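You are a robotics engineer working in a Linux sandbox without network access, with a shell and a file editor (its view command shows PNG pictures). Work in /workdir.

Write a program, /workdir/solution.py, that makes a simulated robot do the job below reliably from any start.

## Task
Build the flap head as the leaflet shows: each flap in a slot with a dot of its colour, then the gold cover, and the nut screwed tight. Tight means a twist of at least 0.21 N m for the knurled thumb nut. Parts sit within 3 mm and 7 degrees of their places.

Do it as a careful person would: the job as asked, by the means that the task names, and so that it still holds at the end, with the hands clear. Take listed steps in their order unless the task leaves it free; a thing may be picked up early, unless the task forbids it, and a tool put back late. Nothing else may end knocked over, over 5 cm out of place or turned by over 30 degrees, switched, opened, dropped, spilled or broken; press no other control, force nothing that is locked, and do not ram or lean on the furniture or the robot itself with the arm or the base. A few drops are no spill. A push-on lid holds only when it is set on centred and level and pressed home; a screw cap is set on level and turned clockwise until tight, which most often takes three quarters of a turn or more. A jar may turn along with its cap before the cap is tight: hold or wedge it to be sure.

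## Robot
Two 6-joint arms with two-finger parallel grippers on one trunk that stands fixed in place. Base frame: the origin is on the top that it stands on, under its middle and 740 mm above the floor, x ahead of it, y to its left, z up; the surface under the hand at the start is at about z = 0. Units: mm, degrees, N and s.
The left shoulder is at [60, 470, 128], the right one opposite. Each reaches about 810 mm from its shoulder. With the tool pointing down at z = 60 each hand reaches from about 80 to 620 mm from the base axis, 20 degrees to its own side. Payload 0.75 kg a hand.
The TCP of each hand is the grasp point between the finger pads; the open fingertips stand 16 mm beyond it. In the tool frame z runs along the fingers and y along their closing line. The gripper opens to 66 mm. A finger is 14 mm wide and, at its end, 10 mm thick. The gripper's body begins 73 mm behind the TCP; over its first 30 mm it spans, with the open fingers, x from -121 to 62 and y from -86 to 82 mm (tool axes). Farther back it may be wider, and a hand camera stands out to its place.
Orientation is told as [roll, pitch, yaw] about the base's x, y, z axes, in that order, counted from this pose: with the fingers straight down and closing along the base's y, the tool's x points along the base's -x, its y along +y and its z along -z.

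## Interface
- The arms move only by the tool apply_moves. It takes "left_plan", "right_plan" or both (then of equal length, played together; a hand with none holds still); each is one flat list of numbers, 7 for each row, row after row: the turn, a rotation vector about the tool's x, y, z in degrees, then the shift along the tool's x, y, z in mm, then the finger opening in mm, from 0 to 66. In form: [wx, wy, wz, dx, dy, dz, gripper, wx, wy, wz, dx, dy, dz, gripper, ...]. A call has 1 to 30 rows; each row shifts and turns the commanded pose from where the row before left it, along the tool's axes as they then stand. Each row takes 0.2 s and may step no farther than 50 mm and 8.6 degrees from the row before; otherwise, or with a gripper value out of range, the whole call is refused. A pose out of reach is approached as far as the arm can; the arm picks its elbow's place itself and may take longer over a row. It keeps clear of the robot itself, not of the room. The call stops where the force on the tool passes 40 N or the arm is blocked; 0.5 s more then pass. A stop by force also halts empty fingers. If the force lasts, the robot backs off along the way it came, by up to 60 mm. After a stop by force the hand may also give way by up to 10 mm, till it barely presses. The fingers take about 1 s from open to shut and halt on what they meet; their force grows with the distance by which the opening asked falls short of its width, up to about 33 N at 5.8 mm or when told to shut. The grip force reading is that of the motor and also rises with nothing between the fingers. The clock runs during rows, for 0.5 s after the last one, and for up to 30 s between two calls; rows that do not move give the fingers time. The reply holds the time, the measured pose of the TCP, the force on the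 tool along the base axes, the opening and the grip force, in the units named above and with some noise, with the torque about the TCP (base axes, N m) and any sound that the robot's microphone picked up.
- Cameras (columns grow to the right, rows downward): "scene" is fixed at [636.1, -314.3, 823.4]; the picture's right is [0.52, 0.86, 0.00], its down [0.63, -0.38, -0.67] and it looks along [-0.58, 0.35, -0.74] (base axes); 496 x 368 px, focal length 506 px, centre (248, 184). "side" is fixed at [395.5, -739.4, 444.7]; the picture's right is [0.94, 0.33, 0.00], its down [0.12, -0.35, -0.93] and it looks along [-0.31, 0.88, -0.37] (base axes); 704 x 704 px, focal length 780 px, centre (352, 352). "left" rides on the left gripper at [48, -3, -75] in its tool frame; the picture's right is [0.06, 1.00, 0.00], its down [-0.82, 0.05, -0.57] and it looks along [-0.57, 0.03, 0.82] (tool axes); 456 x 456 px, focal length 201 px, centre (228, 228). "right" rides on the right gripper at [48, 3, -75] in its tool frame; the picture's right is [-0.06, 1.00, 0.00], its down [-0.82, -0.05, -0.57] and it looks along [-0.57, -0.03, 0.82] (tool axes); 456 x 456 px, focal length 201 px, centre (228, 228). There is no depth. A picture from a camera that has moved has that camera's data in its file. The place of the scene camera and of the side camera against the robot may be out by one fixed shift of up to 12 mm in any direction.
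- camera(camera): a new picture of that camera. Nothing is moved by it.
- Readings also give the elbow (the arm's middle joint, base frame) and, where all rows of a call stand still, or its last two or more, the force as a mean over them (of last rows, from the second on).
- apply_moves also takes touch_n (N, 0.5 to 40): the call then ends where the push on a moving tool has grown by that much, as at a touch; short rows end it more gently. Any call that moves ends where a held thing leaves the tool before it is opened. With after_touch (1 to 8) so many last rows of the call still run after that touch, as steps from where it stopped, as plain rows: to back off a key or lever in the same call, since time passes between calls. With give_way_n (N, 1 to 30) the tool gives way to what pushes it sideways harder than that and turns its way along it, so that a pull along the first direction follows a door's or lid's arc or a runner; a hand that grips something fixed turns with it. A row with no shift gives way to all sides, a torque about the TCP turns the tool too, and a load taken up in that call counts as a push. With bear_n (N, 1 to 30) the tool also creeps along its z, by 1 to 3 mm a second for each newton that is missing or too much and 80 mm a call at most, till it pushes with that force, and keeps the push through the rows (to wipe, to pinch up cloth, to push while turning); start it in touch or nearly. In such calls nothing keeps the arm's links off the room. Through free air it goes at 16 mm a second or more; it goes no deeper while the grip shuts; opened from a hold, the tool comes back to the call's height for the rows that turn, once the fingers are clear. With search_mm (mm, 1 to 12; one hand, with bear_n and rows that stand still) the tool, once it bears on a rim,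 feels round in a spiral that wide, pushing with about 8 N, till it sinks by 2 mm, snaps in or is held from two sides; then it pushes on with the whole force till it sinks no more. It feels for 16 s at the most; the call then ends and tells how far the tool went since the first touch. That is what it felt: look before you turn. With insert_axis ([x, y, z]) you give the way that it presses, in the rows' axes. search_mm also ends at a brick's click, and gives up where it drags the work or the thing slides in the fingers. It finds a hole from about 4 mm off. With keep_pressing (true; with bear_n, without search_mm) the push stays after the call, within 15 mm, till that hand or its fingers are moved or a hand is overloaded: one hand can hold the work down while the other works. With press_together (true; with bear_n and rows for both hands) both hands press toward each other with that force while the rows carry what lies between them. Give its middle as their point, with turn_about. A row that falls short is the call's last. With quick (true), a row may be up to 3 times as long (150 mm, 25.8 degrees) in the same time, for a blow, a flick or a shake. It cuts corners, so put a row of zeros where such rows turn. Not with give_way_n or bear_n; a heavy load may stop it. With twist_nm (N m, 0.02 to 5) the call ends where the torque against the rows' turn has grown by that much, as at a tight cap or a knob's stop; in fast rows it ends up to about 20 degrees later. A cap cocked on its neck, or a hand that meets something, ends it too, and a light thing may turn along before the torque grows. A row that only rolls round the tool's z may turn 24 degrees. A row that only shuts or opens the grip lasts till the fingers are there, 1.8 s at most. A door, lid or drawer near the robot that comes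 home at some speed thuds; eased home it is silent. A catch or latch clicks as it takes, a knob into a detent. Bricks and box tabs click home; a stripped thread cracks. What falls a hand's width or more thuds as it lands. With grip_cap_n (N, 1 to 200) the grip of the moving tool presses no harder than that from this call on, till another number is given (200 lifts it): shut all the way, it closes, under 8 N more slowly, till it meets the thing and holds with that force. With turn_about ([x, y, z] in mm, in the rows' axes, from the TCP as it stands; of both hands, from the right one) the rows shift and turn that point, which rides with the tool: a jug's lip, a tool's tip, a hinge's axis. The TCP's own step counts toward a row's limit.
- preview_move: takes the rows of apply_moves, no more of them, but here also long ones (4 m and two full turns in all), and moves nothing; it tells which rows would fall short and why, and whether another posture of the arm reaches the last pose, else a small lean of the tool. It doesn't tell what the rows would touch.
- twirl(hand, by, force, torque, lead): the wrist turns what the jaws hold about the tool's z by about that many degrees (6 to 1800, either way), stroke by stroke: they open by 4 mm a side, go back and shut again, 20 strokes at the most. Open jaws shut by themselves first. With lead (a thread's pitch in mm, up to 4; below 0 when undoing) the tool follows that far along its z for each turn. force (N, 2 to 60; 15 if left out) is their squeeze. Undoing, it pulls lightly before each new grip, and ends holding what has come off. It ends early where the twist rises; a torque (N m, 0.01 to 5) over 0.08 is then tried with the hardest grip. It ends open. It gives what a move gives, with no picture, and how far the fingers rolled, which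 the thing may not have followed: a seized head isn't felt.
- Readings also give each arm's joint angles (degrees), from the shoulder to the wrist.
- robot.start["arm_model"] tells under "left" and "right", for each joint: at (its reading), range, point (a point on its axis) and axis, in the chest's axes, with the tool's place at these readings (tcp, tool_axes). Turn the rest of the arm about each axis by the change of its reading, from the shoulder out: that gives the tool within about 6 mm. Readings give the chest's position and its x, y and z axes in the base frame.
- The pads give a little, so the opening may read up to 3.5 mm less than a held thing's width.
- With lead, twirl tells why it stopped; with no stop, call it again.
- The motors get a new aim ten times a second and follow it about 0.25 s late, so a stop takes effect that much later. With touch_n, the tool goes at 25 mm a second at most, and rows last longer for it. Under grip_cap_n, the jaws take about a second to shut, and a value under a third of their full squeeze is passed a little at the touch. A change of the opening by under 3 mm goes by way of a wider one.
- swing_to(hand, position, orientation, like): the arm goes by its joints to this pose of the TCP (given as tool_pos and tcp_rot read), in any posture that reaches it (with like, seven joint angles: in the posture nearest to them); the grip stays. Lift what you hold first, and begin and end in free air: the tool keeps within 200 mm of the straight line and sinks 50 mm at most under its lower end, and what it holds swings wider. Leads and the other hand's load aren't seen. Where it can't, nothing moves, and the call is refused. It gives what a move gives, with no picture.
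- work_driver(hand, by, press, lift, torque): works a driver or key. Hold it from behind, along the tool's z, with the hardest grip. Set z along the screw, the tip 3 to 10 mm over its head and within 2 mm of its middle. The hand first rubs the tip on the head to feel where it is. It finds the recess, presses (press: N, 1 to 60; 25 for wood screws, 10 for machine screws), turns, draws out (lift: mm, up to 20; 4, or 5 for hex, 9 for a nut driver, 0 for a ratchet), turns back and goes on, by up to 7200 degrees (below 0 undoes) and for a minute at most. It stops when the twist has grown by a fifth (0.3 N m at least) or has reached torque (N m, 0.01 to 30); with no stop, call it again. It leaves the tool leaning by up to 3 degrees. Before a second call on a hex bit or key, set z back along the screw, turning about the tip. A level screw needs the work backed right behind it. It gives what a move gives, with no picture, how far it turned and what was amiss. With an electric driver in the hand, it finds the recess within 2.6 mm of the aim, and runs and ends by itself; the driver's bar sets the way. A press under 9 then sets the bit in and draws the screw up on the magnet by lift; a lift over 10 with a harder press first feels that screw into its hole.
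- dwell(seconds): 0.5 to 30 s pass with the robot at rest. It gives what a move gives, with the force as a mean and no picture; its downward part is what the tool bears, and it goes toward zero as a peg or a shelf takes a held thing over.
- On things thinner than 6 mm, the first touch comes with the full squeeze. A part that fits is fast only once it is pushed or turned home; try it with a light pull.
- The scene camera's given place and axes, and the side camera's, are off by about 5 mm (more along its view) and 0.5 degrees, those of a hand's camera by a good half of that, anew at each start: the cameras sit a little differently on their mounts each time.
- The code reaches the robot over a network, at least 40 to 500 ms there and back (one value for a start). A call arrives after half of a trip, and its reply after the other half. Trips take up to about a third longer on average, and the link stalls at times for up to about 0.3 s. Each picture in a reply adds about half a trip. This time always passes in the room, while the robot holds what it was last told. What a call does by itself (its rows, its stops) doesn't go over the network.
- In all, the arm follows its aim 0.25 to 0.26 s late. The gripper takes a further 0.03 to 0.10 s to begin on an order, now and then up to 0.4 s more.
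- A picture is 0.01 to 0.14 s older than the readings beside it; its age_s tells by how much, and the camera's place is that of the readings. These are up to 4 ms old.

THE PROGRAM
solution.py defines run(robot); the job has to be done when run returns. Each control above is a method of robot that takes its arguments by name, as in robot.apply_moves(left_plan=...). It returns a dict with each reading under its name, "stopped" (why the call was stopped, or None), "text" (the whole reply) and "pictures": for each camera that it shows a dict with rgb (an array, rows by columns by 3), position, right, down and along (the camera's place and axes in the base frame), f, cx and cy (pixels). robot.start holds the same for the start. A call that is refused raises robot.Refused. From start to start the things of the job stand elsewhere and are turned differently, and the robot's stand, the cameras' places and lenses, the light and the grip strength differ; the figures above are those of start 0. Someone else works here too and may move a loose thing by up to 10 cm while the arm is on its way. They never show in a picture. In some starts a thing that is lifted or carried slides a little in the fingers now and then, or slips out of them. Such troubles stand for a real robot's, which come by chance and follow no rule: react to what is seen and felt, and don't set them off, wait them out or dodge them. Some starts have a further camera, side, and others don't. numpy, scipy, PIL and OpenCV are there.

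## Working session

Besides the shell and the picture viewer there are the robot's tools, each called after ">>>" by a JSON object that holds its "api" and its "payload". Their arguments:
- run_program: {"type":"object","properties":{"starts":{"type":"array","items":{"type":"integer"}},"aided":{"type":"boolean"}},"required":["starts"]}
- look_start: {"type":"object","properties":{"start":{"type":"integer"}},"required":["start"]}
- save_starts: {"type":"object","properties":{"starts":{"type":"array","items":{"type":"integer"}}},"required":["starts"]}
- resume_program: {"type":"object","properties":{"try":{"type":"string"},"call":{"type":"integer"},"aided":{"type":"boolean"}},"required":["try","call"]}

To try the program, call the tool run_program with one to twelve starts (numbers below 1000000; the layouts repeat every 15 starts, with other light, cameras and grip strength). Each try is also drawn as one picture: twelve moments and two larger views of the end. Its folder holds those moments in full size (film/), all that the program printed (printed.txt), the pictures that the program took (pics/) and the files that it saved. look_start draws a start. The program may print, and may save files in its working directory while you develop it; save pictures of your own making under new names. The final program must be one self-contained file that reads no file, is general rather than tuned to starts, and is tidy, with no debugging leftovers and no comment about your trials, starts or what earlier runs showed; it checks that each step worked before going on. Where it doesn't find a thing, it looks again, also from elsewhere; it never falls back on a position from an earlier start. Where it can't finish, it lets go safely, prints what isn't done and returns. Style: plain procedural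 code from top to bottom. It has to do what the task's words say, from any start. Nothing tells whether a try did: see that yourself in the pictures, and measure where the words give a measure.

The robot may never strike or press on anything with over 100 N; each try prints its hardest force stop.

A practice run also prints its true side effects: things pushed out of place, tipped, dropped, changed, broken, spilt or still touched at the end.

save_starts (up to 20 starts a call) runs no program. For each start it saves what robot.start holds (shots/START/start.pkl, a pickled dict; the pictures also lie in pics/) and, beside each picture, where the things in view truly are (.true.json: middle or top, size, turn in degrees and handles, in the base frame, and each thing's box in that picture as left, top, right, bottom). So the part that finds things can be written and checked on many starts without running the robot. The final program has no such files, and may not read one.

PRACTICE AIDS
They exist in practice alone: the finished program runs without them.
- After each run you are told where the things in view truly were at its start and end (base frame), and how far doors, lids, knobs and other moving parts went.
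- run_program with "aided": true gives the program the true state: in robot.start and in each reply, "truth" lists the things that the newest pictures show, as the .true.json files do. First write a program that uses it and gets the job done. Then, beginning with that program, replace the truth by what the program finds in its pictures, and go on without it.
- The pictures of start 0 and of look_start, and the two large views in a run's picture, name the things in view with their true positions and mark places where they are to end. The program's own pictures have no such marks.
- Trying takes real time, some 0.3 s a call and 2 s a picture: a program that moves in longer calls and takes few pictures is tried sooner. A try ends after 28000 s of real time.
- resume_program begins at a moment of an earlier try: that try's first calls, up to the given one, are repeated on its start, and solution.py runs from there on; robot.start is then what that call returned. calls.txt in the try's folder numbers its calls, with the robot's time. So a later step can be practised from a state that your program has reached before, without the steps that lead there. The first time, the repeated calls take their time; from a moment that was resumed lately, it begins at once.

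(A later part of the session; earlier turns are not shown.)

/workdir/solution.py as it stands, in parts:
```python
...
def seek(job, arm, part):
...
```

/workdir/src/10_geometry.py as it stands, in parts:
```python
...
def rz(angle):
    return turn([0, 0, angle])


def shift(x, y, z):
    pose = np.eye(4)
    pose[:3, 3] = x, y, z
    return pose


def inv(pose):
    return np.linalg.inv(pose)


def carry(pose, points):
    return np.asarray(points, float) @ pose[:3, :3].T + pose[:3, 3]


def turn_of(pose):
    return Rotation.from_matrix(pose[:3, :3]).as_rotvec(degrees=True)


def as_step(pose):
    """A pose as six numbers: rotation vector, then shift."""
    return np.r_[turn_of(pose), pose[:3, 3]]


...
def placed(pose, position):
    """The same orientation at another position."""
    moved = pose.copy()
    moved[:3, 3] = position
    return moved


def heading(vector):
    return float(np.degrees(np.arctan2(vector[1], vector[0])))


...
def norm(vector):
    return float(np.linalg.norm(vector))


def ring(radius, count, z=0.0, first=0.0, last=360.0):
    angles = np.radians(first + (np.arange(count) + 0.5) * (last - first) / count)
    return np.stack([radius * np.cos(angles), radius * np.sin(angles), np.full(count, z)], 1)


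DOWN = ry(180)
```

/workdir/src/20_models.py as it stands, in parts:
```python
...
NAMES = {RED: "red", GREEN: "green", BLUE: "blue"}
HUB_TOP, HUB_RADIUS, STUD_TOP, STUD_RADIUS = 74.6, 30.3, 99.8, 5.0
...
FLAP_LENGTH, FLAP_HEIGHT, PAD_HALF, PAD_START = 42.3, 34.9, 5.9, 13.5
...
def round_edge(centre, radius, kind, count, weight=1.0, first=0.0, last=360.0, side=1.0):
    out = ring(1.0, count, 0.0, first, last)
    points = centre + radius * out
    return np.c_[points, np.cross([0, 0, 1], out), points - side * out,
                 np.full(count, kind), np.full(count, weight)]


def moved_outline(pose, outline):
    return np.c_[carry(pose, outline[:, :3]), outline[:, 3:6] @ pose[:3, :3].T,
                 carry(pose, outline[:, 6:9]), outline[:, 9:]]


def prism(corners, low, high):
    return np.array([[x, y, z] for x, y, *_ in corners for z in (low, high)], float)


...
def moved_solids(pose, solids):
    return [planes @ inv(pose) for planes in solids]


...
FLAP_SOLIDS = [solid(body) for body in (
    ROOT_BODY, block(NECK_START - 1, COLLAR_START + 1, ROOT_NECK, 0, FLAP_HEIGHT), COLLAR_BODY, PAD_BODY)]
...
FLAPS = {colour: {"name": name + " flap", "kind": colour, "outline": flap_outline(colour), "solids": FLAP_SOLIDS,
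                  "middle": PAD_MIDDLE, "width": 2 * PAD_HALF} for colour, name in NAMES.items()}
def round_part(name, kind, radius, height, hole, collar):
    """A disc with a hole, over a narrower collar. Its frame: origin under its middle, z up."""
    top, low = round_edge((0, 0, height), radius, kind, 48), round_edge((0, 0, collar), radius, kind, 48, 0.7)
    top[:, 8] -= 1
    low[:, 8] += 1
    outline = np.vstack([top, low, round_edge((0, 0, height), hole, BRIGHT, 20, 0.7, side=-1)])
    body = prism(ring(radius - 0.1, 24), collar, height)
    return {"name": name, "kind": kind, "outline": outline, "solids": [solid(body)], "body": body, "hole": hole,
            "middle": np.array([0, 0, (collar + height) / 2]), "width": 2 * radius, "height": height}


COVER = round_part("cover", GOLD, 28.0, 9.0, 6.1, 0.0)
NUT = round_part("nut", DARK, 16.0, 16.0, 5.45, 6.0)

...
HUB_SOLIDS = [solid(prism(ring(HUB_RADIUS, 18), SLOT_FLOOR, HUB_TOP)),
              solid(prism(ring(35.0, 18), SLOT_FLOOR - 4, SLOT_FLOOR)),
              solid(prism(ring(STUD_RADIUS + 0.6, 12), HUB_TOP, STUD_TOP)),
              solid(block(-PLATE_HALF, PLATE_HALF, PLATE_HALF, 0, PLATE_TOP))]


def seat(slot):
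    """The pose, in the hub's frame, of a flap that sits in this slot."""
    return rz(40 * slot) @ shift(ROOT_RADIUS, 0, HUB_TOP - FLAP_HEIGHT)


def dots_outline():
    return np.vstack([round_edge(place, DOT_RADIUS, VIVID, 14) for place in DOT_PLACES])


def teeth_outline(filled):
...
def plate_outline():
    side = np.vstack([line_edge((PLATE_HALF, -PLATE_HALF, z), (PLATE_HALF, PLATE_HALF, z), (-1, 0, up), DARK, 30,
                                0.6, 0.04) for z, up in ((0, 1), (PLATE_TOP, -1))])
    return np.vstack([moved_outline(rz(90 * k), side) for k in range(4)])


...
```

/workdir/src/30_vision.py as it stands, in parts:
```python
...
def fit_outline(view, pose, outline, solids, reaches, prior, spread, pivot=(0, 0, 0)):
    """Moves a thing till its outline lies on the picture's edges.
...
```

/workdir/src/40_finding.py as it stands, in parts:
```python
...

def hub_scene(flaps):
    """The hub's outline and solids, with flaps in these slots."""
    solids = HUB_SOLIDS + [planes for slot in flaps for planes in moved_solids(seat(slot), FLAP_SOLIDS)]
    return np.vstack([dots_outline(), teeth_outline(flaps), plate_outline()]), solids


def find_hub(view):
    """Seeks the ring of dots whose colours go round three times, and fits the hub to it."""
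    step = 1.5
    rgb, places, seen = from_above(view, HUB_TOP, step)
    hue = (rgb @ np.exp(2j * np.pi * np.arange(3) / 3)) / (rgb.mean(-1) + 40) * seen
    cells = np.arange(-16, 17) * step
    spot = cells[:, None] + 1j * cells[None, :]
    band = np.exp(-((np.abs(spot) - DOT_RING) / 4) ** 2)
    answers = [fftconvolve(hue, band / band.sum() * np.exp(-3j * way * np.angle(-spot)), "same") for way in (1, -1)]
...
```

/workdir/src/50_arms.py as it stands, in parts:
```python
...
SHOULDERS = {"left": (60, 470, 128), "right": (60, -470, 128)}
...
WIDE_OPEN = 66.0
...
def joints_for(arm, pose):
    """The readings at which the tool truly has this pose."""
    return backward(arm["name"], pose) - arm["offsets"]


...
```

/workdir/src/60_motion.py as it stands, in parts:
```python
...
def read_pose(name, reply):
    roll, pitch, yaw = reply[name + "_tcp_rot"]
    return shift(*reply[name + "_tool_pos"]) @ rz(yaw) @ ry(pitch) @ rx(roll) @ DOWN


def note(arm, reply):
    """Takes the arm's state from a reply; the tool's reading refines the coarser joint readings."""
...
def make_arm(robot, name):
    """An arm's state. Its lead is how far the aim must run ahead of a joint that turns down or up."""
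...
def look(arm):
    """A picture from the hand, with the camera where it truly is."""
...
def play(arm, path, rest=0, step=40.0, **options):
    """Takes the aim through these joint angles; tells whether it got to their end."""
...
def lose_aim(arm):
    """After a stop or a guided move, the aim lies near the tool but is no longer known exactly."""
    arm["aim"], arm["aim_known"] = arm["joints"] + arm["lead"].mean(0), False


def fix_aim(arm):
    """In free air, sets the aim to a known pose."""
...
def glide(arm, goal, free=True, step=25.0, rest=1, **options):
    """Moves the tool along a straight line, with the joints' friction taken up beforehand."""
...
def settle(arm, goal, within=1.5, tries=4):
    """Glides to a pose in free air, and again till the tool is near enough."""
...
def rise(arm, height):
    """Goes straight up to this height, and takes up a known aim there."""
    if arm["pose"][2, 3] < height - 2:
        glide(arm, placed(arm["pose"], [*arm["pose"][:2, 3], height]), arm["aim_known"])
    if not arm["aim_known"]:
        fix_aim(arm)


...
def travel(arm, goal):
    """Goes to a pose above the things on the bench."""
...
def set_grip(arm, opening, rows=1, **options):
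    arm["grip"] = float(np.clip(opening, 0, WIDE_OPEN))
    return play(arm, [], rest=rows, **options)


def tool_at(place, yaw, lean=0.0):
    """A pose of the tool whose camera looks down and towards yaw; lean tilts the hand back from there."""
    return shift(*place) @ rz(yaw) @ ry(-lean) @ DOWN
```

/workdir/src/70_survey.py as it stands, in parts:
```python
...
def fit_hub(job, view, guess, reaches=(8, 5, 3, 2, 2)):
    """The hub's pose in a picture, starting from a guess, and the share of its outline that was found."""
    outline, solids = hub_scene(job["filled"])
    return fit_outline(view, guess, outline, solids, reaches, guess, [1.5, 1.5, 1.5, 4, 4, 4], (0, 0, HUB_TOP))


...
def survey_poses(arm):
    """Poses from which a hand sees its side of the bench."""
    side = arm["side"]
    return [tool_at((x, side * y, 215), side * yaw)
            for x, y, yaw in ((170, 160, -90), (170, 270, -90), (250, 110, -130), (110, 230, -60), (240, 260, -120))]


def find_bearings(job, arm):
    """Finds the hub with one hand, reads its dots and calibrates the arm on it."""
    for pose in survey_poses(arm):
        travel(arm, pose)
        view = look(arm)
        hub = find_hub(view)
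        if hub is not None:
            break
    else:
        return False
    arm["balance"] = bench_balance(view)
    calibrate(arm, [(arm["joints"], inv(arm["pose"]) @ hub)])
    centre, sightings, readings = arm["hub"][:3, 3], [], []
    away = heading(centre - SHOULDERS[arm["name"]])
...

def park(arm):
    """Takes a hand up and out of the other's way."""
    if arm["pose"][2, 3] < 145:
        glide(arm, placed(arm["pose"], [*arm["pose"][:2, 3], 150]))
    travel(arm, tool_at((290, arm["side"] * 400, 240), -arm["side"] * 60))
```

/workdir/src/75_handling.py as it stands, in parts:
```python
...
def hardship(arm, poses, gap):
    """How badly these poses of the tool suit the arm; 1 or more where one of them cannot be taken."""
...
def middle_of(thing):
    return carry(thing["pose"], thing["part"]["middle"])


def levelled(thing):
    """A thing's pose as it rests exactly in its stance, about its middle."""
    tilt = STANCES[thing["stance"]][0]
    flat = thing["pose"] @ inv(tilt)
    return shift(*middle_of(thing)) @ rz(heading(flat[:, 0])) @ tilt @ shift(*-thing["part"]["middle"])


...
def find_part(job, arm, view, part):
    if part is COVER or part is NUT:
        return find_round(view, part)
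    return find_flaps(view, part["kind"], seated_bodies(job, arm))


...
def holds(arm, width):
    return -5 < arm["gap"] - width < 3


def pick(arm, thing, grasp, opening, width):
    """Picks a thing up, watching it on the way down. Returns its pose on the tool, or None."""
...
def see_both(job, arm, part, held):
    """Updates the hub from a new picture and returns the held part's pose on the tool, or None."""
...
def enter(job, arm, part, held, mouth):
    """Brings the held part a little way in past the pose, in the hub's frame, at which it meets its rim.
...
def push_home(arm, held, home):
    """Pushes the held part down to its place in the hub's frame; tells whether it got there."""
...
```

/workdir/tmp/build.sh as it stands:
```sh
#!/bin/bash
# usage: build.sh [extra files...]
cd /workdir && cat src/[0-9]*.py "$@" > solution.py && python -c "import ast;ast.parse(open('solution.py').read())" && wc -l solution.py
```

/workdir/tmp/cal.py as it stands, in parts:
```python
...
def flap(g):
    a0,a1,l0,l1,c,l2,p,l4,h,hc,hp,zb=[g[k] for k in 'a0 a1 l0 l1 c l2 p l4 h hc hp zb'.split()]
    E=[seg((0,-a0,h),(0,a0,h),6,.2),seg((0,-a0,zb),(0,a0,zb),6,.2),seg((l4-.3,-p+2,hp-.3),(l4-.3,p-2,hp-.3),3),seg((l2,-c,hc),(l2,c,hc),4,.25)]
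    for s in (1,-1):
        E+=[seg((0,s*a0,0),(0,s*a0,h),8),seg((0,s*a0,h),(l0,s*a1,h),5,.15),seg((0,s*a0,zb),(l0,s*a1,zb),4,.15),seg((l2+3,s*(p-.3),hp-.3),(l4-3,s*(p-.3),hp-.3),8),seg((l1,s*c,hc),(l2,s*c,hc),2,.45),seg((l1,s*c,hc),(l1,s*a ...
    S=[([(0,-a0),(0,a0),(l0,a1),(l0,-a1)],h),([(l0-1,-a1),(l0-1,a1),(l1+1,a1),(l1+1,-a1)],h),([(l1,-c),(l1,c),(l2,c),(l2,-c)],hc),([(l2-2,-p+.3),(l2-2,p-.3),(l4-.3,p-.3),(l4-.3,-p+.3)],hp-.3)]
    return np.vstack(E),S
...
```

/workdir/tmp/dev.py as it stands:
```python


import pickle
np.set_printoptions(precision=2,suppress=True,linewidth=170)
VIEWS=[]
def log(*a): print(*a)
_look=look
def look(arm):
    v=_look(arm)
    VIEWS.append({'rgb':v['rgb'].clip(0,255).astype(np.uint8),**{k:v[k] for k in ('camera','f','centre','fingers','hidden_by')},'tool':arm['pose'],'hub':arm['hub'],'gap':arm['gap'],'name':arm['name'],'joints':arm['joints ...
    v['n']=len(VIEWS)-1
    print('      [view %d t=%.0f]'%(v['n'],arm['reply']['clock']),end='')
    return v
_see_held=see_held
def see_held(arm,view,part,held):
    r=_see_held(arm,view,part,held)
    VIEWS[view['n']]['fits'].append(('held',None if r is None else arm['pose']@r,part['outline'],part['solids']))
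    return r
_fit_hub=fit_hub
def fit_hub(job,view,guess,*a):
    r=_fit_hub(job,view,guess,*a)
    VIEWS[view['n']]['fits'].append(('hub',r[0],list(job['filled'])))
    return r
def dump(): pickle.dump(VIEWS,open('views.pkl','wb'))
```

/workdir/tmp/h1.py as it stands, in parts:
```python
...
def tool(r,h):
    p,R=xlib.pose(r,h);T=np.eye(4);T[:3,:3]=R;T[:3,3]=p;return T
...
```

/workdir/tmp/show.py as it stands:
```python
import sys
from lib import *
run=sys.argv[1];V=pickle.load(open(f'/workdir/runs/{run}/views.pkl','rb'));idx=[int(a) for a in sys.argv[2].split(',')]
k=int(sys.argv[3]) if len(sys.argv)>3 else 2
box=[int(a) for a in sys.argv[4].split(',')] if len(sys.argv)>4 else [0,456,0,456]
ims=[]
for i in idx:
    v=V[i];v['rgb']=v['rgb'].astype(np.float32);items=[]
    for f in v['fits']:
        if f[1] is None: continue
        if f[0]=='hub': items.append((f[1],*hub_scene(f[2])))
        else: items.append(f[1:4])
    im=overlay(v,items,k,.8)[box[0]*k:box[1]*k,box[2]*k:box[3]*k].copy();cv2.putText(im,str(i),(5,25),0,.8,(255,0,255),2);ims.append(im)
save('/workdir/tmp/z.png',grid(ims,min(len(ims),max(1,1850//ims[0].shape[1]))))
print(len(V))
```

>>> {"api": "resume_program", "payload": {"try": "runs/012_start0", "call": 50}}

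```text
start 0: the program ran to its end; ended at 267 s after 79 calls; force stops 0; side effects: none; picture: runs/015_start0/film.png
truly, at the start (base frame, mm): red abrasive flap middle [70.0, -176.0, 26.0], turned -175.0 degrees; green abrasive flap middle [137.0, -217.0, 26.0], turned -175.0 degrees; blue abrasive flap middle [6.0, -181.0, 26.0], turned -175.0 degrees; red abrasive flap middle [130.0, -125.0, 26.0], turned -175.0 degrees; green abrasive flap middle [66.0, -130.0, 26.0], turned -175.0 degrees; blue abrasive flap middle [73.0, -222.0, 26.0], turned -175.0 degrees; red abrasive flap middle [10.0, -227.0, 26.0], turned -175.0 degrees; green abrasive flap middle [2.0, -135.0, 26.0], turned -175.0 degrees; blue abrasive flap middle [134.0, -171.0, 26.0], turned -175.0 degrees; gold cover disc middle [174.0, 181.0, 5.0], turned 63.0 degrees; knurled thumb nut middle [56.0, 106.0, 8.0], turned 79.0 degrees; sample clevis pin middle [155.0, 630.0, 38.0], turned 110.0 degrees; black pin block middle [155.0, 630.0, 9.0], turned 86.0 degrees; cream flap holder middle [70.0, -176.0, 8.0], turned 95.0 degrees
truly, at the end (base frame, mm): red abrasive flap middle [70.0, -176.0, 26.0], turned -175.0 degrees; green abrasive flap middle [137.0, -217.0, 26.0], turned -175.0 degrees; blue abrasive flap middle [6.0, -181.0, 26.0], turned -175.0 degrees; red abrasive flap middle [130.0, -125.0, 26.0], turned -175.0 degrees; green abrasive flap middle [66.0, -130.0, 26.0], turned -175.0 degrees; blue abrasive flap middle [73.0, -222.0, 26.0], turned -175.0 degrees; red abrasive flap middle [10.0, -227.0, 26.0], turned -175.0 degrees; green abrasive flap middle [2.0, -135.0, 26.0], turned -175.0 degrees; blue abrasive flap middle [134.0, -171.0, 26.0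], turned -175.0 degrees; gold cover disc middle [155.0, 20.0, 81.0], turned 39.0 degrees; knurled thumb nut middle [155.0, 20.0, 93.0], turned 61.0 degrees; cream flap holder middle [70.0, -176.0, 8.0], turned 95.0 degrees; leaflet middle [-196.0, -62.0, 133.0], turned 100.0 degrees
.3 [153.46  21.25 113.32] F [-1.2, -2.1, 0.7] T [0.27, -0.16, 0.11] gap 30.0 q6 139.7 140.0 
 slow 225.9 [153.46  21.14 113.33] F [0.1, -1.0, 1.1] T [0.2, -0.12, 0.11] gap 30.0 q6 159.8 160.0 
back 236.4 [154.58  20.82 115.38] F [-1.7, 3.7, -2.4] T [-0.1, 0.06, -0.08] gap 48.1 q6 -160.0 -160.0 
 slow 240.2 [152.97  20.42 115.18] F [-0.9, -2.2, 2.4] T [0.14, 0.13, 0.15] gap 29.7 q6 -140.7 -140.0 
 slow 241.8 [152.78  20.65 115.19] F [-3.0, 4.7, -0.6] T [-0.12, -0.07, 0.09] gap 29.7 q6 -120.7 -120.0 
 slow 243.4 [152.68  20.99 115.31] F [-2.1, 3.8, -0.1] T [-0.09, 0.01, 0.12] gap 29.7 q6 -100.8 -100.0 
 slow 245.0 [153.06  21.43 114.7 ] F [-0.2, -3.0, 2.6] T [0.2, 0.01, 0.24] gap 29.7 q6 -80.9 -80.0 
 slow 247.0 [154.93  20.93 114.7 ] F [0.2, 0.3, -0.2] T [0.03, 0.11, 0.22] gap 30.5 q6 -61.0 -60.0 
 slow 248.7 [154.85  20.12 114.47] F [-0.8, 2.5, -0.1] T [-0.11, -0.08, -0.15] gap 29.7 q6 -40.2 -40.0 
 slow 249.9 [155.54  19.33 114.55] F [0.2, 0.4, 0.7] T [-0.03, 0.03, -0.08] gap 29.3 q6 -35.5 -35.5 stopped in row 3 (left hand): the torque grew by the amount 
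  more 251.3 [155.44  19.42 114.55] F [1.1, -2.8, 1.6] T [0.1, 0.03, 0.18] gap 29.3 q6 -35.1 -34.0 
  more 252.7 [155.26  19.51 114.55] F [0.0, -0.6, -0.1] T [0.01, -0.09, 0.31] gap 29.4 q6 -33.6 -32.5 
  more 254.0 [155.45  19.33 114.55] F [-1.0, 1.2, 0.5] T [-0.02, -0.04, 0.34] gap 29.8 q6 -32.3 -31.0 
  more 255.4 [155.54  19.02 114.54] F [0.6, -2.7, 0.0] T [0.08, -0.04, 0.39] gap 29.9 q6 -30.6 -29.5 
  more 256.8 [155.82  18.45 114.72] F [0.4, -2.5, 0.0] T [0.1, -0.07, 0.36] gap 29.9 q6 -29.4 -28.0 
  more 258.2 [155.93  18.24 114.91] F [-1.7, 3.0, -0.8] T [-0.19, 0.0, 0.39] gap 30.1 q6 -27.8 -26.5 
  more 259.6 [156.02  17.86 114.89] F [-1.0, 0.3, 0.1] T [-0.15, 0.06, 0.37] gap 30.2 q6 -26.2 -25.0 
  more 261.0 [156.14  17.51 115.09] F [-0.6, -3.8, -0.2] T [-0.01, 0.06, 0.33] gap 30.2 q6 -24.7 -23.5 
  more 262.3 [156.14  17.13 115.38] F [-1.0, -1.7, -0.2] T [-0.09, -0.09, 0.33] gap 30.3 q6 -23.1 -22.0 
  more 263.8 [156.22  16.74 115.46] F [-0.4, -2.3, 0.5] T [-0.06, -0.13, 0.31] gap 30.4 q6 -21.6 -20.5 
 [0.2, 0.1, -0.1]
right_mean force: [-0.1, 0.22, -0.13]
right_ft_torque: [-0.01, 0.03, -0.02]
right_finger_gap: 66.1
right_grasp_force: 0.1
right_joint angles: [35.0, -16.4, 0.0, 80.2, 0.2, 117.2, 35.0]
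right_elbow: [40.5, -487.3, 434.9]
left joints allow a turn about the tool's z of: [190.0, -150.0]
chest position: [0.1, -0.1, 127.9]
chest axes: [[1.0, 0.0, 0.0], [0.0, 1.0, 0.0], [0.0, 0.0, 1.0]]
```

```bash
cd /workdir && cut -c1-150 runs/015_start0/printed.txt | head -34; grep -n "back" runs/015_start0/printed.txt | cut -c1-100
```

```text
start 63.7 [153.52  23.21 117.37] F [-0.8, 3.3, -1.7] T [-0.15, -0.07, -0.03] gap 30.9 q6 0.1 0.1 
down 64.9 [153.45  21.93 113.23] F [-4.1, 10.7, 1.0] T [-0.15, 0.07, -0.08] gap 30.9 q6 -2.1 -2.2 
turn 69.8 [153.75  20.65 112.54] F [-2.2, -0.8, 3.4] T [0.3, -0.12, 0.14] gap 30.9 q6 159.8 160.0 
back 81.4 [155.06  19.1  112.94] F [-0.5, -1.2, 0.3] T [0.03, 0.0, -0.12] gap 48.0 q6 -159.9 -160.0 
turn 95.5 [154.32  19.86 111.55] F [0.3, -4.3, 2.2] T [0.22, 0.03, 0.13] gap 30.8 q6 160.0 160.0 
back 105.9 [155.11  20.04 111.76] F [-0.1, -2.1, 0.6] T [-0.02, -0.06, -0.13] gap 47.9 q6 -159.7 -160.0 
turn 118.8 [154.04  20.17 110.57] F [-1.5, 3.8, 0.0] T [0.02, -0.14, 0.14] gap 31.0 q6 159.9 160.0 
back 129.2 [154.74  19.75 112.27] F [0.4, -0.6, -0.8] T [-0.07, 0.06, -0.08] gap 48.1 q6 -159.7 -160.0 
turn 143.6 [153.65  21.44 111.41] F [-0.2, -0.3, -0.6] T [0.15, -0.15, 0.13] gap 30.5 q6 159.9 160.0 
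back 154.1 [154.95  20.74 112.91] F [-0.2, 4.6, -1.4] T [-0.11, 0.03, -0.08] gap 47.5 q6 -160.0 -160.0 
turn 164.5 [153.97  20.73 111.91] F [0.2, -2.6, -0.7] T [0.1, 0.02, 0.17] gap 29.6 q6 159.3 160.0 
back 175.1 [154.34  20.34 113.8 ] F [0.3, -0.5, -1.2] T [-0.14, 0.05, -0.09] gap 47.4 q6 -159.6 -160.0 
turn 187.9 [153.97  20.33 112.68] F [-1.8, 3.0, -0.5] T [-0.2, -0.23, 0.14] gap 29.8 q6 159.7 160.0 
back 198.4 [154.24  20.51 114.5 ] F [-0.1, -2.1, -0.2] T [0.09, 0.06, -0.07] gap 47.8 q6 -159.6 -160.0 
 slow 202.0 [153.65  21.24 114.5 ] F [0.4, -2.6, 2.8] T [0.03, -0.17, 0.12] gap 30.1 q6 -140.2 -140.0 
 slow 203.6 [153.65  21.32 114.41] F [-0.1, -3.7, 2.5] T [0.33, 0.0, 0.08] gap 30.1 q6 -120.3 -120.0 
 slow 205.2 [153.65  21.33 114.31] F [-0.1, -2.4, 2.5] T [0.31, 0.01, 0.09] gap 30.1 q6 -100.3 -100.0 
 slow 206.8 [153.65  21.31 114.23] F [0.0, -2.6, 2.3] T [0.4, -0.06, 0.09] gap 30.1 q6 -80.3 -80.0 
 slow 208.4 [153.75  21.34 114.22] F [0.1, -0.2, 2.2] T [0.35, -0.04, 0.07] gap 30.1 q6 -60.4 -60.0 
 slow 210.0 [153.74  21.32 114.13] F [-0.7, -0.6, 1.3] T [0.28, -0.16, 0.1] gap 30.0 q6 -40.3 -40.0 
 slow 211.6 [153.75  21.32 114.04] F [0.1, -0.8, 1.1] T [0.17, -0.18, 0.11] gap 30.0 q6 -20.4 -20.0 
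 slow 213.2 [153.66  21.22 114.02] F [-1.2, -0.6, 1.0] T [0.17, -0.23, 0.13] gap 30.0 q6 -0.3 0.0 
 slow 214.8 [153.39  21.12 113.83] F [-1.3, -0.2, 1.3] T [0.04, -0.15, 0.13] gap 30.0 q6 19.6 20.0 
 slow 216.3 [153.38  21.13 113.73] F [-0.8, -0.8, 0.6] T [-0.01, -0.21, 0.08] gap 30.0 q6 39.6 40.0 
 slow 217.9 [153.38  21.12 113.64] F [-0.3, -0.5, 0.1] T [-0.02, -0.15, 0.09] gap 30.0 q6 59.7 60.0 
 slow 219.5 [153.37  21.17 113.63] F [-0.9, -1.9, 1.8] T [0.23, -0.06, 0.09] gap 30.0 q6 79.8 80.0 
 slow 221.1 [153.37  21.26 113.53] F [-1.1, -2.0, 0.8] T [0.31, -0.06, 0.13] gap 30.0 q6 99.7 100.0 
 slow 222.7 [153.37  21.26 113.44] F [-0.7, -2.1, 0.3] T [0.29, -0.08, 0.08] gap 30.0 q6 119.7 120.0 
 slow 224.3 [153.46  21.25 113.32] F [-1.2, -2.1, 0.7] T [0.27, -0.16, 0.11] gap 30.0 q6 139.7 140.0 
 slow 225.9 [153.46  21.14 113.33] F [0.1, -1.0, 1.1] T [0.2, -0.12, 0.11] gap 30.0 q6 159.8 160.0 
back 236.4 [154.58  20.82 115.38] F [-1.7, 3.7, -2.4] T [-0.1, 0.06, -0.08] gap 48.1 q6 -160.0 -160.0 
 slow 240.2 [152.97  20.42 115.18] F [-0.9, -2.2, 2.4] T [0.14, 0.13, 0.15] gap 29.7 q6 -140.7 -140.0 
 slow 241.8 [152.78  20.65 115.19] F [-3.0, 4.7, -0.6] T [-0.12, -0.07, 0.09] gap 29.7 q6 -120.7 -120.0 
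 slow 243.4 [152.68  20.99 115.31] F [-2.1, 3.8, -0.1] T [-0.09, 0.01, 0.12] gap 29.7 q6 -100.8 -100.0 
4:back 81.4 [155.06  19.1  112.94] F [-0.5, -1.2, 0.3] T [0.03, 0.0, -0.12] gap 48.0 q6 -159.9 -160.
6:back 105.9 [155.11  20.04 111.76] F [-0.1, -2.1, 0.6] T [-0.02, -0.06, -0.13] gap 47.9 q6 -159.7 -
8:back 129.2 [154.74  19.75 112.27] F [0.4, -0.6, -0.8] T [-0.07, 0.06, -0.08] gap 48.1 q6 -159.7 -1
10:back 154.1 [154.95  20.74 112.91] F [-0.2, 4.6, -1.4] T [-0.11, 0.03, -0.08] gap 47.5 q6 -160.0 -
12:back 175.1 [154.34  20.34 113.8 ] F [0.3, -0.5, -1.2] T [-0.14, 0.05, -0.09] gap 47.4 q6 -159.6 -
14:back 198.4 [154.24  20.51 114.5 ] F [-0.1, -2.1, -0.2] T [0.09, 0.06, -0.07] gap 47.8 q6 -159.6 -
31:back 236.4 [154.58  20.82 115.38] F [-1.7, 3.7, -2.4] T [-0.1, 0.06, -0.08] gap 48.1 q6 -160.0 -1
```

```bash
cd /workdir && tail -20 runs/015_start0/calls.txt | head -8; cat > tmp/x7.py <<'EOF'

def run(robot):
    arm={"robot": robot, "name": 'left', "side": 1, "offsets": np.array([0,.29,.25,1.48,1.49,-.08]),
           "grip": 0, "hub": shift(155,21,0), "floor": 45.0, "aim_known": False,
           "lead": np.array([[-0.3, -1.9, -0.8, -0.1, -0.3, -0.3], [0.3, -0.5, -0.2, 0.1, 0.1, 0.3]])}
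    note(arm,robot.start); lose_aim(arm)
    def show(tag): r=arm['reply'];print(tag,r['clock'],arm['pose'][:3,3],'T',r['left_ft_torque'][2],'gap',r['left_finger_gap'],r['left_grasp_force'],'q6',round(arm['joints'][5],1),round(arm['aim'][5],1),[t for t in r['text'].split('\n') if not t.startswith(('left','right_','chest','clock'))])
    set_grip(arm,48);fix_aim(arm)
    yaw=heading(-arm['pose'][:,0])
    settle(arm,tool_at((155.3,20.5,106.5),yaw));show('down')
    set_grip(arm,0);show('shut')
    for k in range(22):
        a=arm['aim'].copy();a[5]+=1.5;play(arm,[a],2);show('  more')
        if arm['reply']['left_ft_torque'][2]>0.6: break
    set_grip(arm,48);rise(arm,150)
EOF
tmp/build.sh tmp/dev.py tmp/x7.py; grep -n "249.9" runs/015_start0/calls.txt
```

```text
110 241.8 s apply_moves
111 243.4 s apply_moves
112 245.0 s apply_moves
113 247.0 s apply_moves
114 248.7 s apply_moves
115 249.9 s apply_moves
116 251.3 s apply_moves
117 252.7 s apply_moves
1198 solution.py
115:115 249.9 s apply_moves
```

>>> {"api": "resume_program", "payload": {"try": "runs/015_start0", "call": 115}}

```text
start 0: the program ran to its end; ended at 263 s after 14 calls; force stops 0; side effects: none; picture: runs/016_start0/film.png
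truly, at the start (base frame, mm): red abrasive flap middle [70.0, -176.0, 26.0], turned -175.0 degrees; green abrasive flap middle [137.0, -217.0, 26.0], turned -175.0 degrees; blue abrasive flap middle [6.0, -181.0, 26.0], turned -175.0 degrees; red abrasive flap middle [130.0, -125.0, 26.0], turned -175.0 degrees; green abrasive flap middle [66.0, -130.0, 26.0], turned -175.0 degrees; blue abrasive flap middle [73.0, -222.0, 26.0], turned -175.0 degrees; red abrasive flap middle [10.0, -227.0, 26.0], turned -175.0 degrees; green abrasive flap middle [2.0, -135.0, 26.0], turned -175.0 degrees; blue abrasive flap middle [134.0, -171.0, 26.0], turned -175.0 degrees; gold cover disc middle [174.0, 181.0, 5.0], turned 63.0 degrees; knurled thumb nut middle [56.0, 106.0, 8.0], turned 79.0 degrees; sample clevis pin middle [155.0, 630.0, 38.0], turned 110.0 degrees; black pin block middle [155.0, 630.0, 9.0], turned 86.0 degrees; cream flap holder middle [70.0, -176.0, 8.0], turned 95.0 degrees
truly, at the end (base frame, mm): red abrasive flap middle [70.0, -176.0, 26.0], turned -175.0 degrees; green abrasive flap middle [137.0, -217.0, 26.0], turned -175.0 degrees; blue abrasive flap middle [6.0, -181.0, 26.0], turned -175.0 degrees; red abrasive flap middle [130.0, -125.0, 26.0], turned -175.0 degrees; green abrasive flap middle [66.0, -130.0, 26.0], turned -175.0 degrees; blue abrasive flap middle [73.0, -222.0, 26.0], turned -175.0 degrees; red abrasive flap middle [10.0, -227.0, 26.0], turned -175.0 degrees; green abrasive flap middle [2.0, -135.0, 26.0], turned -175.0 degrees; blue abrasive flap middle [134.0, -171.0, 26.0], turned -175.0 degrees; gold cover disc middle [155.0, 20.0, 81.0], turned 39.0 degrees; knurled thumb nut middle [155.0, 20.0, 93.0], turned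 54.0 degrees; cream flap holder middle [70.0, -176.0, 8.0], turned 95.0 degrees; leaflet middle [-196.0, -62.0, 133.0], turned 100.0 degrees
down 252.2 [155.82  20.45 106.63] T -0.06 gap 47.6 0.0 q6 -32.0 -31.9 []
shut 253.4 [155.22  19.28 107.  ] T -0.02 gap 29.5 32.9 q6 -32.0 -31.9 []
  more 254.6 [155.2   19.39 107.08] T 0.39 gap 29.5 33.0 q6 -31.3 -30.4 []
  more 255.8 [155.2   19.38 107.09] T 0.48 gap 29.5 33.0 q6 -30.0 -28.9 []
  more 257.0 [155.11  19.31 107.08] T 0.52 gap 29.6 32.9 q6 -28.7 -27.4 []
  more 258.1 [155.08  19.27 107.16] T 0.55 gap 29.6 33.2 q6 -27.0 -25.9 []
  more 259.3 [155.08  19.17 107.16] T 0.57 gap 29.6 32.6 q6 -25.9 -24.4 []
  more 260.5 [155.08  19.07 107.17] T 0.62 gap 29.9 32.6 q6 -24.3 -22.9 []
```

```bash
cd /workdir && cut -c1-150 runs/016_start0/printed.txt | head -34
```

```text
down 252.2 [155.82  20.45 106.63] T -0.06 gap 47.6 0.0 q6 -32.0 -31.9 []
shut 253.4 [155.22  19.28 107.  ] T -0.02 gap 29.5 32.9 q6 -32.0 -31.9 []
  more 254.6 [155.2   19.39 107.08] T 0.39 gap 29.5 33.0 q6 -31.3 -30.4 []
  more 255.8 [155.2   19.38 107.09] T 0.48 gap 29.5 33.0 q6 -30.0 -28.9 []
  more 257.0 [155.11  19.31 107.08] T 0.52 gap 29.6 32.9 q6 -28.7 -27.4 []
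  more 258.1 [155.08  19.27 107.16] T 0.55 gap 29.6 33.2 q6 -27.0 -25.9 []
  more 259.3 [155.08  19.17 107.16] T 0.57 gap 29.6 32.6 q6 -25.9 -24.4 []
  more 260.5 [155.08  19.07 107.17] T 0.62 gap 29.9 32.6 q6 -24.3 -22.9 []
```

```bash
cd /workdir && sed -i "s/>0.6: break/>1.6: break/; s/a\[5\]+=1.5/a[5]+=3/; s/range(22)/range(20)/" tmp/x7.py && tmp/build.sh tmp/dev.py tmp/x7.py
```

```text
1198 solution.py
```

>>> {"api": "resume_program", "payload": {"try": "runs/015_start0", "call": 115}}

```text
start 0: the program ran to its end; ended at 280 s after 28 calls; force stops 0; side effects: none; picture: runs/017_start0/film.png
truly, at the start (base frame, mm): red abrasive flap middle [70.0, -176.0, 26.0], turned -175.0 degrees; green abrasive flap middle [137.0, -217.0, 26.0], turned -175.0 degrees; blue abrasive flap middle [6.0, -181.0, 26.0], turned -175.0 degrees; red abrasive flap middle [130.0, -125.0, 26.0], turned -175.0 degrees; green abrasive flap middle [66.0, -130.0, 26.0], turned -175.0 degrees; blue abrasive flap middle [73.0, -222.0, 26.0], turned -175.0 degrees; red abrasive flap middle [10.0, -227.0, 26.0], turned -175.0 degrees; green abrasive flap middle [2.0, -135.0, 26.0], turned -175.0 degrees; blue abrasive flap middle [134.0, -171.0, 26.0], turned -175.0 degrees; gold cover disc middle [174.0, 181.0, 5.0], turned 63.0 degrees; knurled thumb nut middle [56.0, 106.0, 8.0], turned 79.0 degrees; sample clevis pin middle [155.0, 630.0, 38.0], turned 110.0 degrees; black pin block middle [155.0, 630.0, 9.0], turned 86.0 degrees; cream flap holder middle [70.0, -176.0, 8.0], turned 95.0 degrees
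truly, at the end (base frame, mm): red abrasive flap middle [70.0, -176.0, 26.0], turned -175.0 degrees; green abrasive flap middle [137.0, -217.0, 26.0], turned -175.0 degrees; blue abrasive flap middle [6.0, -181.0, 26.0], turned -175.0 degrees; red abrasive flap middle [130.0, -125.0, 26.0], turned -175.0 degrees; green abrasive flap middle [66.0, -130.0, 26.0], turned -175.0 degrees; blue abrasive flap middle [73.0, -222.0, 26.0], turned -175.0 degrees; red abrasive flap middle [10.0, -227.0, 26.0], turned -175.0 degrees; green abrasive flap middle [2.0, -135.0, 26.0], turned -175.0 degrees; blue abrasive flap middle [134.0, -171.0, 26.0], turned -175.0 degrees; gold cover disc middle [155.0, 20.0, 80.0], turned 39.0 degrees; knurled thumb nut middle [155.0, 20.0, 93.0], turned 50.0 degrees; cream flap holder middle [70.0, -176.0, 8.0], turned 95.0 degrees; leaflet middle [-196.0, -62.0, 133.0], turned 100.0 degrees
down 252.2 [155.81  20.57 106.54] T -0.06 gap 47.6 0.0 q6 -32.0 -31.9 []
shut 253.4 [155.12  19.38 106.91] T -0.09 gap 29.5 32.9 q6 -32.0 -31.9 []
  more 254.6 [155.12  19.36 106.89] T 0.45 gap 29.5 33.0 q6 -30.0 -28.9 []
  more 255.8 [155.19  19.09 106.86] T 0.55 gap 29.6 32.8 q6 -26.8 -25.9 []
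  more 257.0 [155.2   18.87 106.94] T 0.66 gap 29.9 32.4 q6 -24.1 -22.9 []
  more 258.1 [155.29  18.5  106.76] T 0.65 gap 30.0 32.8 q6 -21.5 -19.9 []
  more 259.3 [155.37  17.98 106.83] T 0.61 gap 30.3 33.3 q6 -18.1 -16.9 []
  more 260.5 [155.56  17.31 106.97] T 0.65 gap 30.6 33.1 q6 -15.0 -13.9 []
  more 261.8 [155.48  16.78 107.19] T 0.69 gap 30.9 32.4 q6 -12.1 -10.9 []
  more 263.0 [155.37  16.27 107.35] T 0.64 gap 30.6 33.1 q6 -9.2 -7.9 []
  more 264.2 [155.36  15.46 107.24] T 0.65 gap 30.7 32.3 q6 -5.9 -4.9 []
  more 265.4 [154.8   14.34 107.4 ] T 0.44 gap 30.4 32.9 q6 -2.6 -1.9 []
  more 266.6 [154.29  13.54 107.49] T 0.43 gap 30.0 33.0 q6 0.1 1.1 []
  more 267.8 [154.09  12.69 107.57] T 0.46 gap 30.0 33.2 q6 3.0 4.1 []
  more 268.9 [153.59  12.48 107.64] T 0.23 gap 29.9 32.8 q6 6.8 7.1 []
  more 270.1 [153.1   13.25 107.47] T 0.23 gap 30.0 32.8 q6 9.6 10.1 []
  more 271.3 [153.    13.98 107.6 ] T 0.28 gap 29.9 33.3 q6 12.6 13.1 []
  more 272.5 [152.81  14.49 107.72] T 0.41 gap 30.0 33.3 q6 15.1 16.1 []
  more 273.7 [152.71  15.21 107.55] T 0.54 gap 29.9 32.8 q6 17.8 19.1 []
  more 275.0 [152.41  15.39 107.53] T 0.59 gap 30.2 33.0 q6 21.2 22.1 []
  more 276.2 [152.21  15.56 107.72] T 0.58 gap 30.4 33.0 q6 24.0 25.1 []
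  more 277.4 [151.72  15.25 108.03] T 0.6 gap 30.7 33.2 q6 27.1 28.1 []
```

```bash
cd /workdir && python - <<'EOF'
p='src/20_models.py';s=open(p).read()
s=s.replace('''    top, low = round_edge((0, 0, height), radius, kind, 48), round_edge((0, 0, collar), radius, kind, 48, 0.7)
''','''    top = round_edge((0, 0, height), 0.983 * radius, kind, 48)
    low = round_edge((0, 0, collar), 0.983 * radius, kind, 48, 0.7)
''').replace("body = prism(ring(radius - 0.1, 24), collar, height)","body = prism(ring(0.98 * radius, 24), collar, height)")
s=s.replace("GOLD, 28.0, 9.0, 6.1, 0.0","GOLD, 28.0, 9.3, 6.0, 0.0").replace("DARK, 16.0, 16.0, 5.45, 6.0","DARK, 16.0, 16.0, 5.35, 6.0")
s=s.replace('''def seat(slot):''','''COVER_SEAT = shift(0, 0, 76.0)
NUT_SEAT = COVER_SEAT @ shift(0, 0, COVER["height"])


def seat(slot):''').replace('''PLATE_TOP))]


COVER_SEAT''','''PLATE_TOP))]
COVER_SEAT''')
open(p,'w').write(s)
p='src/40_finding.py';s=open(p).read()
a=s.index('def hub_scene');b=s.index('def find_hub')
s=s[:a]+'''def hub_scene(flaps, covered=False):
    """The hub's outline and solids, with flaps in these slots and with or without the cover."""
    solids = HUB_SOLIDS + [planes for slot in flaps for planes in moved_solids(seat(slot), FLAP_SOLIDS)]
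    top = moved_outline(COVER_SEAT, COVER["outline"]) if covered else dots_outline()
    return (np.vstack([top, teeth_outline(flaps), plate_outline()]),
            solids + moved_solids(COVER_SEAT, COVER["solids"]) * covered)


'''+s[b:]
open(p,'w').write(s)
p='src/70_survey.py';s=open(p).read()
s=s.replace('hub_scene(job["filled"])','hub_scene(job["filled"], job["covered"])')
a=s.index('def park')
s=s[:a]+'''def park(arm):
    """Takes a hand up and out of the other's way."""
    if not arm["parked"]:
        rise(arm, 150)
        travel(arm, tool_at((290, arm["side"] * 400, 240), -arm["side"] * 60))
        arm["parked"] = True


def take_turn(job, arm):
    """Gives the room over the bench to one arm."""
    for other in job["arms"]:
        if other is not arm:
            park(other)
    arm["parked"] = False
'''
s=s.replace('''    for pose in survey_poses(arm):
        travel(arm, pose)
        view = look(arm)
        hub = find_hub(view)''','''    take_turn(job, arm)
    for pose in survey_poses(arm):
        travel(arm, pose)
        view = look(arm)
        hub = find_hub(view)''')
open(p,'w').write(s)
p='src/60_motion.py';s=open(p).read()
s=s.replace('''"aim_known": False,
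''','''"aim_known": False, "parked": True,
''')
open(p,'w').write(s)
p='src/75_handling.py';s=open(p).read()
s=s.replace('''def see_held(''','''def seek(job, part):
    """Looks for loose parts of a kind, with one hand after the other. Returns an arm and what it found."""
    for chosen in (slice(0, 2), slice(2, None)):
        for arm in sorted(job["arms"], key=lambda arm: arm["parked"]):
            take_turn(job, arm)
            rise(arm, 135)
            for pose in survey_poses(arm)[chosen]:
                travel(arm, pose)
                things = find_part(job, arm, look(arm), part)
                log("seek", part["name"], arm["name"], [(t["stance"], round(t["score"], 2), middle_of(t)) for t in things])
                if things:
                    return arm, things
    return None, []


def see_held(''')
s+='''

def sits_in_place(job, arm, part, home):
    """Looks whether a part sits at its place in the hub's frame; returns how far above it, or None."""
    view = look(arm)
    hub, share = fit_hub(job, view, arm["hub"])
    place = (hub if share > 0.5 else arm["hub"]) @ home
    others = moved_solids(shift(0, 0, -2) @ place @ inv(home), hub_scene(job["filled"])[1])
    view["hidden_by"] = view["hidden_by"] + others
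    fits = [fit_outline(view, shift(0, 0, up) @ place, part["outline"], part["solids"], [4, 3, 2, 2],
                        shift(0, 0, up) @ place, [1, 1.5, 2, 0.5, 0.5, 3], part["middle"]) for up in (0, 4, 8, 14, 22)]
    pose, share = max(fits, key=lambda fit: fit[1])
    miss = carry(inv(place) @ pose, part["middle"]) - part["middle"]
    log("   sits", round(share, 2), miss, turn_of(inv(place) @ pose))
    return miss[2] if share > 0.5 and norm(miss[:2]) < 3 else None
'''
open(p,'w').write(s)
EOF
cat > src/80_flaps.py <<'EOF'


# ---------------------------------------------------------------- the flaps

def flap_grasp(lean, spin):
    """The tool's pose in a flap's frame: on the pad, far enough out for the fingers to clear the hub."""
    depth, sin, cos = 5 - 0.13 * max(lean - 15, 0), np.sin(np.radians(lean)), np.cos(np.radians(lean))
    back = (depth + 11.8 * sin) / (cos - 0.288 * sin)
    return tool_at((12.5 + (11.8 + 0.288 * back) * cos + back * sin, 0, FLAP_HEIGHT - depth), 0, lean) @ rz(spin)


def best_grasp(arm, flap, slot):
    """The cost and the grasp that suit both the place where a flap stands and its slot.

    The camera sees more with the hand unspun, so the spun hand serves where the other cannot.
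    """
    options = []
    for spin in (0, 180):
        for lean in range(-15, 31, 5):
            grasp = flap_grasp(lean, spin)
            hard = max(hardship(arm, [shift(0, 0, up) @ flap @ grasp for up in (0, 45, 110)], 30),
                       hardship(arm, [shift(0, 0, up) @ arm["hub"] @ seat(slot) @ grasp for up in (0, 30, 65)], 20))
            options.append((hard + ((lean - 10) / 60) ** 2 + spin / 500, grasp))
    return min(options, key=lambda option: option[0])


def insert_flap(job, arm, part, held, slot):
    mouth = shift(0, 0, FLAP_HEIGHT) @ seat(slot)
    spun = inv(held)[0, 0] > 0
    travel(arm, arm["hub"] @ mouth @ shift(-55 * spun, 0, 35 + 10 * spun) @ inv(held))
    held = see_both(job, arm, part, held)
    if held is not None:
        held = enter(job, arm, part, held, mouth)
    if held is None or not push_home(arm, held, seat(slot)):
        return False
    set_grip(arm, 21, 2)
    rise(arm, 125)
    set_grip(arm, WIDE_OPEN)
    return True


def fit_flap(job, slot):
    part = FLAPS[job["colours"][slot]]
    for _ in range(4):
        arm, flaps = seek(job, part)
        flaps = [flap for flap in flaps if flap["stance"] == "upright"]
        if not flaps:
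            return False
        (cost, grasp), flap = min(((best_grasp(arm, levelled(flap), slot), flap) for flap in flaps),
                                  key=lambda option: option[0][0] - option[1]["score"])
        log("SLOT", slot, part["name"], middle_of(flap), "cost", round(cost, 2), as_step(inv(DOWN) @ grasp)[:3])
        held = pick(arm, flap, grasp, 32, part["width"])
        if held is None:
            continue
        if not insert_flap(job, arm, part, held, slot):
            return False
        height = sits_in_place(job, arm, part, seat(slot))
        job["filled"].append(slot)
        return True
    return False
EOF
cat > src/85_cover_nut.py <<'EOF'


# ---------------------------------------------------------------- the cover and the nut

TIGHT, TIGHTEN_TO = 0.21, 0.36
PITCH, STROKE_END = 1.5, 155.0


def easiest_yaw(arm, place, heights, gap):
    """The yaw at which the upright hand has the most room over a place, and how hard that is."""
    away = heading(place - SHOULDERS[arm["name"]])
    cost, yaw = min((hardship(arm, [tool_at([*place[:2], z], away + yaw) for z in heights], gap) + (yaw / 400) ** 2,
                     away + yaw) for yaw in range(-165, 166, 15))
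    return yaw, cost


def fetch_round(job, part, height, opening):
    """Picks the cover or the nut up by its rim. Returns the arm and the part's pose on its tool."""
    for _ in range(4):
        arm, things = seek(job, part)
        if not things:
            break
        thing = things[0]
        yaw, cost = easiest_yaw(arm, middle_of(thing), (height, height + 100), opening)
        thing["pose"] = thing["pose"] @ rz(yaw - heading(thing["pose"][:, 0]))
        log("FETCH", part["name"], middle_of(thing), "cost", round(cost, 2))
        held = pick(arm, thing, tool_at((0, 0, height), 0), opening, part["width"])
        if held is not None:
            return arm, held
    return None, None


def over_stud(job, arm, part, held):
    """Sets the held part on the stud's tip. Returns its pose on the tool and its turn on the hub."""
    yaw = easiest_yaw(arm, arm["hub"][:3, 3], (95, 160), WIDE_OPEN)[0]
    turned = rz(yaw - heading(arm["hub"][:, 0]))
    mouth = shift(0, 0, STUD_TOP) @ turned
    travel(arm, arm["hub"] @ mouth @ shift(part["width"] / 2 + 8, 0, 28) @ inv(held))
    held = see_both(job, arm, part, held)
    return None if held is None else enter(job, arm, part, held, mouth), turned


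def fit_cover(job):
    arm, held = fetch_round(job, COVER, 19.0, WIDE_OPEN)
    if held is None:
        return False
    held, turned = over_stud(job, arm, COVER, held)
    if held is None or not push_home(arm, held, COVER_SEAT @ turned):
        return False
    set_grip(arm, WIDE_OPEN, 2)
    rise(arm, 135)
    height = sits_in_place(job, arm, COVER, COVER_SEAT)
    job["covered"] = True
    return True


def twist(arm):
    """The torque that the wrist's motor gives, clockwise from above."""
    return float(-read_pose(arm["name"], arm["reply"])[:3, 2] @ arm["reply"][arm["name"] + "_ft_torque"])


def roll_to(arm, angle, sink=0.0, rows=1, **options):
    """Turns the last joint to this angle while the hand sinks a little."""
    change = joints_for(arm, shift(0, 0, -sink) @ arm["pose"]) - joints_for(arm, arm["pose"])
    change[5] = angle - arm["aim"][5]
    return play(arm, [arm["aim"] + change * (k + 1) / rows for k in range(rows)], rest=1, **options)


def grip_nut_anew(arm, angle, height):
    """Opens, rolls back to this angle and shuts round the nut. Returns the friction of the wrist."""
    set_grip(arm, 48)
    if not arm["aim_known"]:
        fix_aim(arm)
    roll_to(arm, angle, arm["pose"][2, 3] - height - 2)
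    friction = abs(twist(arm))
    settle(arm, arm["hub"] @ inv(placed(arm["hub"], [0, 0, 0]))
           @ tool_at((0, 0, height), heading(-arm["pose"][:, 0])), 2.0, 3)
    set_grip(arm, 0)
    return friction


def screw_nut(arm):
    """Runs the nut down stroke by stroke and tightens it. Returns the greatest twist that it took."""
    frictions, greatest = [], 0.0
    free = roll_to(arm, STROKE_END, 2, twist_nm=0.15)
    for _ in range(14):
        frictions.append(grip_nut_anew(arm, -STROKE_END if free else -30, NUT_SEAT[2, 3] + 22 + 1.5 * free))
        log("   stroke", free, arm["pose"][:3, 3], arm["gap"], frictions[-1])
        if not holds(arm, NUT["width"]):
            break
        if free:
            free = roll_to(arm, STROKE_END, PITCH, 60, twist_nm=0.15)
            log("   turned", arm["joints"][5], twist(arm), arm["pose"][:3, 3], arm["reply"]["stopped"])
            continue
        for _ in range(30):
            roll_to(arm, arm["aim"][5] + 1.5)
            greatest = max(greatest, twist(arm) - np.median(frictions))
            if greatest > TIGHTEN_TO:
                break
        log("   tight", arm["joints"][5], greatest, np.median(frictions))
        if greatest > TIGHT + 0.05:
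            break
        free, greatest = True, 0.0
    set_grip(arm, 48)
    rise(arm, 140)
    return greatest


def fit_nut(job):
    arm, held = fetch_round(job, NUT, 21.5, 48)
    if held is None:
        return False
    held, turned = over_stud(job, arm, NUT, held)
    if held is None:
        return False
    glide(arm, arm["hub"] @ shift(0, 0, STUD_TOP - 9) @ turned @ inv(held), False, 4)
    greatest = screw_nut(arm)
    height = sits_in_place(job, arm, NUT, NUT_SEAT)
    return greatest > TIGHT
EOF
cat > src/90_run.py <<'EOF'


# ---------------------------------------------------------------- the job

def build(job):
    """Does the leaflet's steps in their order. Returns what is not done, or None."""
    for arm in job["arms"]:
        if not find_bearings(job, arm):
            return "anything: the hub was not found"
        log("bearings", arm["name"], arm["offsets"], as_step(arm["hub"])[2:5], job["colours"])
    for colour in NAMES:
        for slot in range(9):
            if job["colours"][slot] == colour and not fit_flap(job, slot):
                return f"{9 - len(job['filled'])} of the flaps, the cover and the nut"
    if not fit_cover(job):
        return "the cover and the nut"
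    if not fit_nut(job):
        return "the nut"
    return None


def run(robot):
    job = {"arms": [make_arm(robot, name) for name in ("left", "right")], "turn": None, "readings": [],
           "filled": [], "covered": False}
    missing = build(job)
    for arm in job["arms"]:
        park(arm)
    print("Not done: " + missing if missing else "The flap head is built and its nut is tight.")
EOF
cat >> tmp/dev.py <<'EOF'
_run=run
def run(robot):
    try: _run(robot)
    finally: dump()
EOF
sed -i "s/VIEWS\[view\['n'\]\]\['fits'\].append(('hub',r\[0\],list(job\['filled'\])))/VIEWS[view['n']]['fits'].append(('hub',r[0],list(job['filled']),job['covered']))/" tmp/dev.py; sed -i 's/hub_scene(f\[2\])/hub_scene(*f[2:])/' tmp/show.py
tmp/build.sh tmp/dev.py
```

```text
1397 solution.py
```

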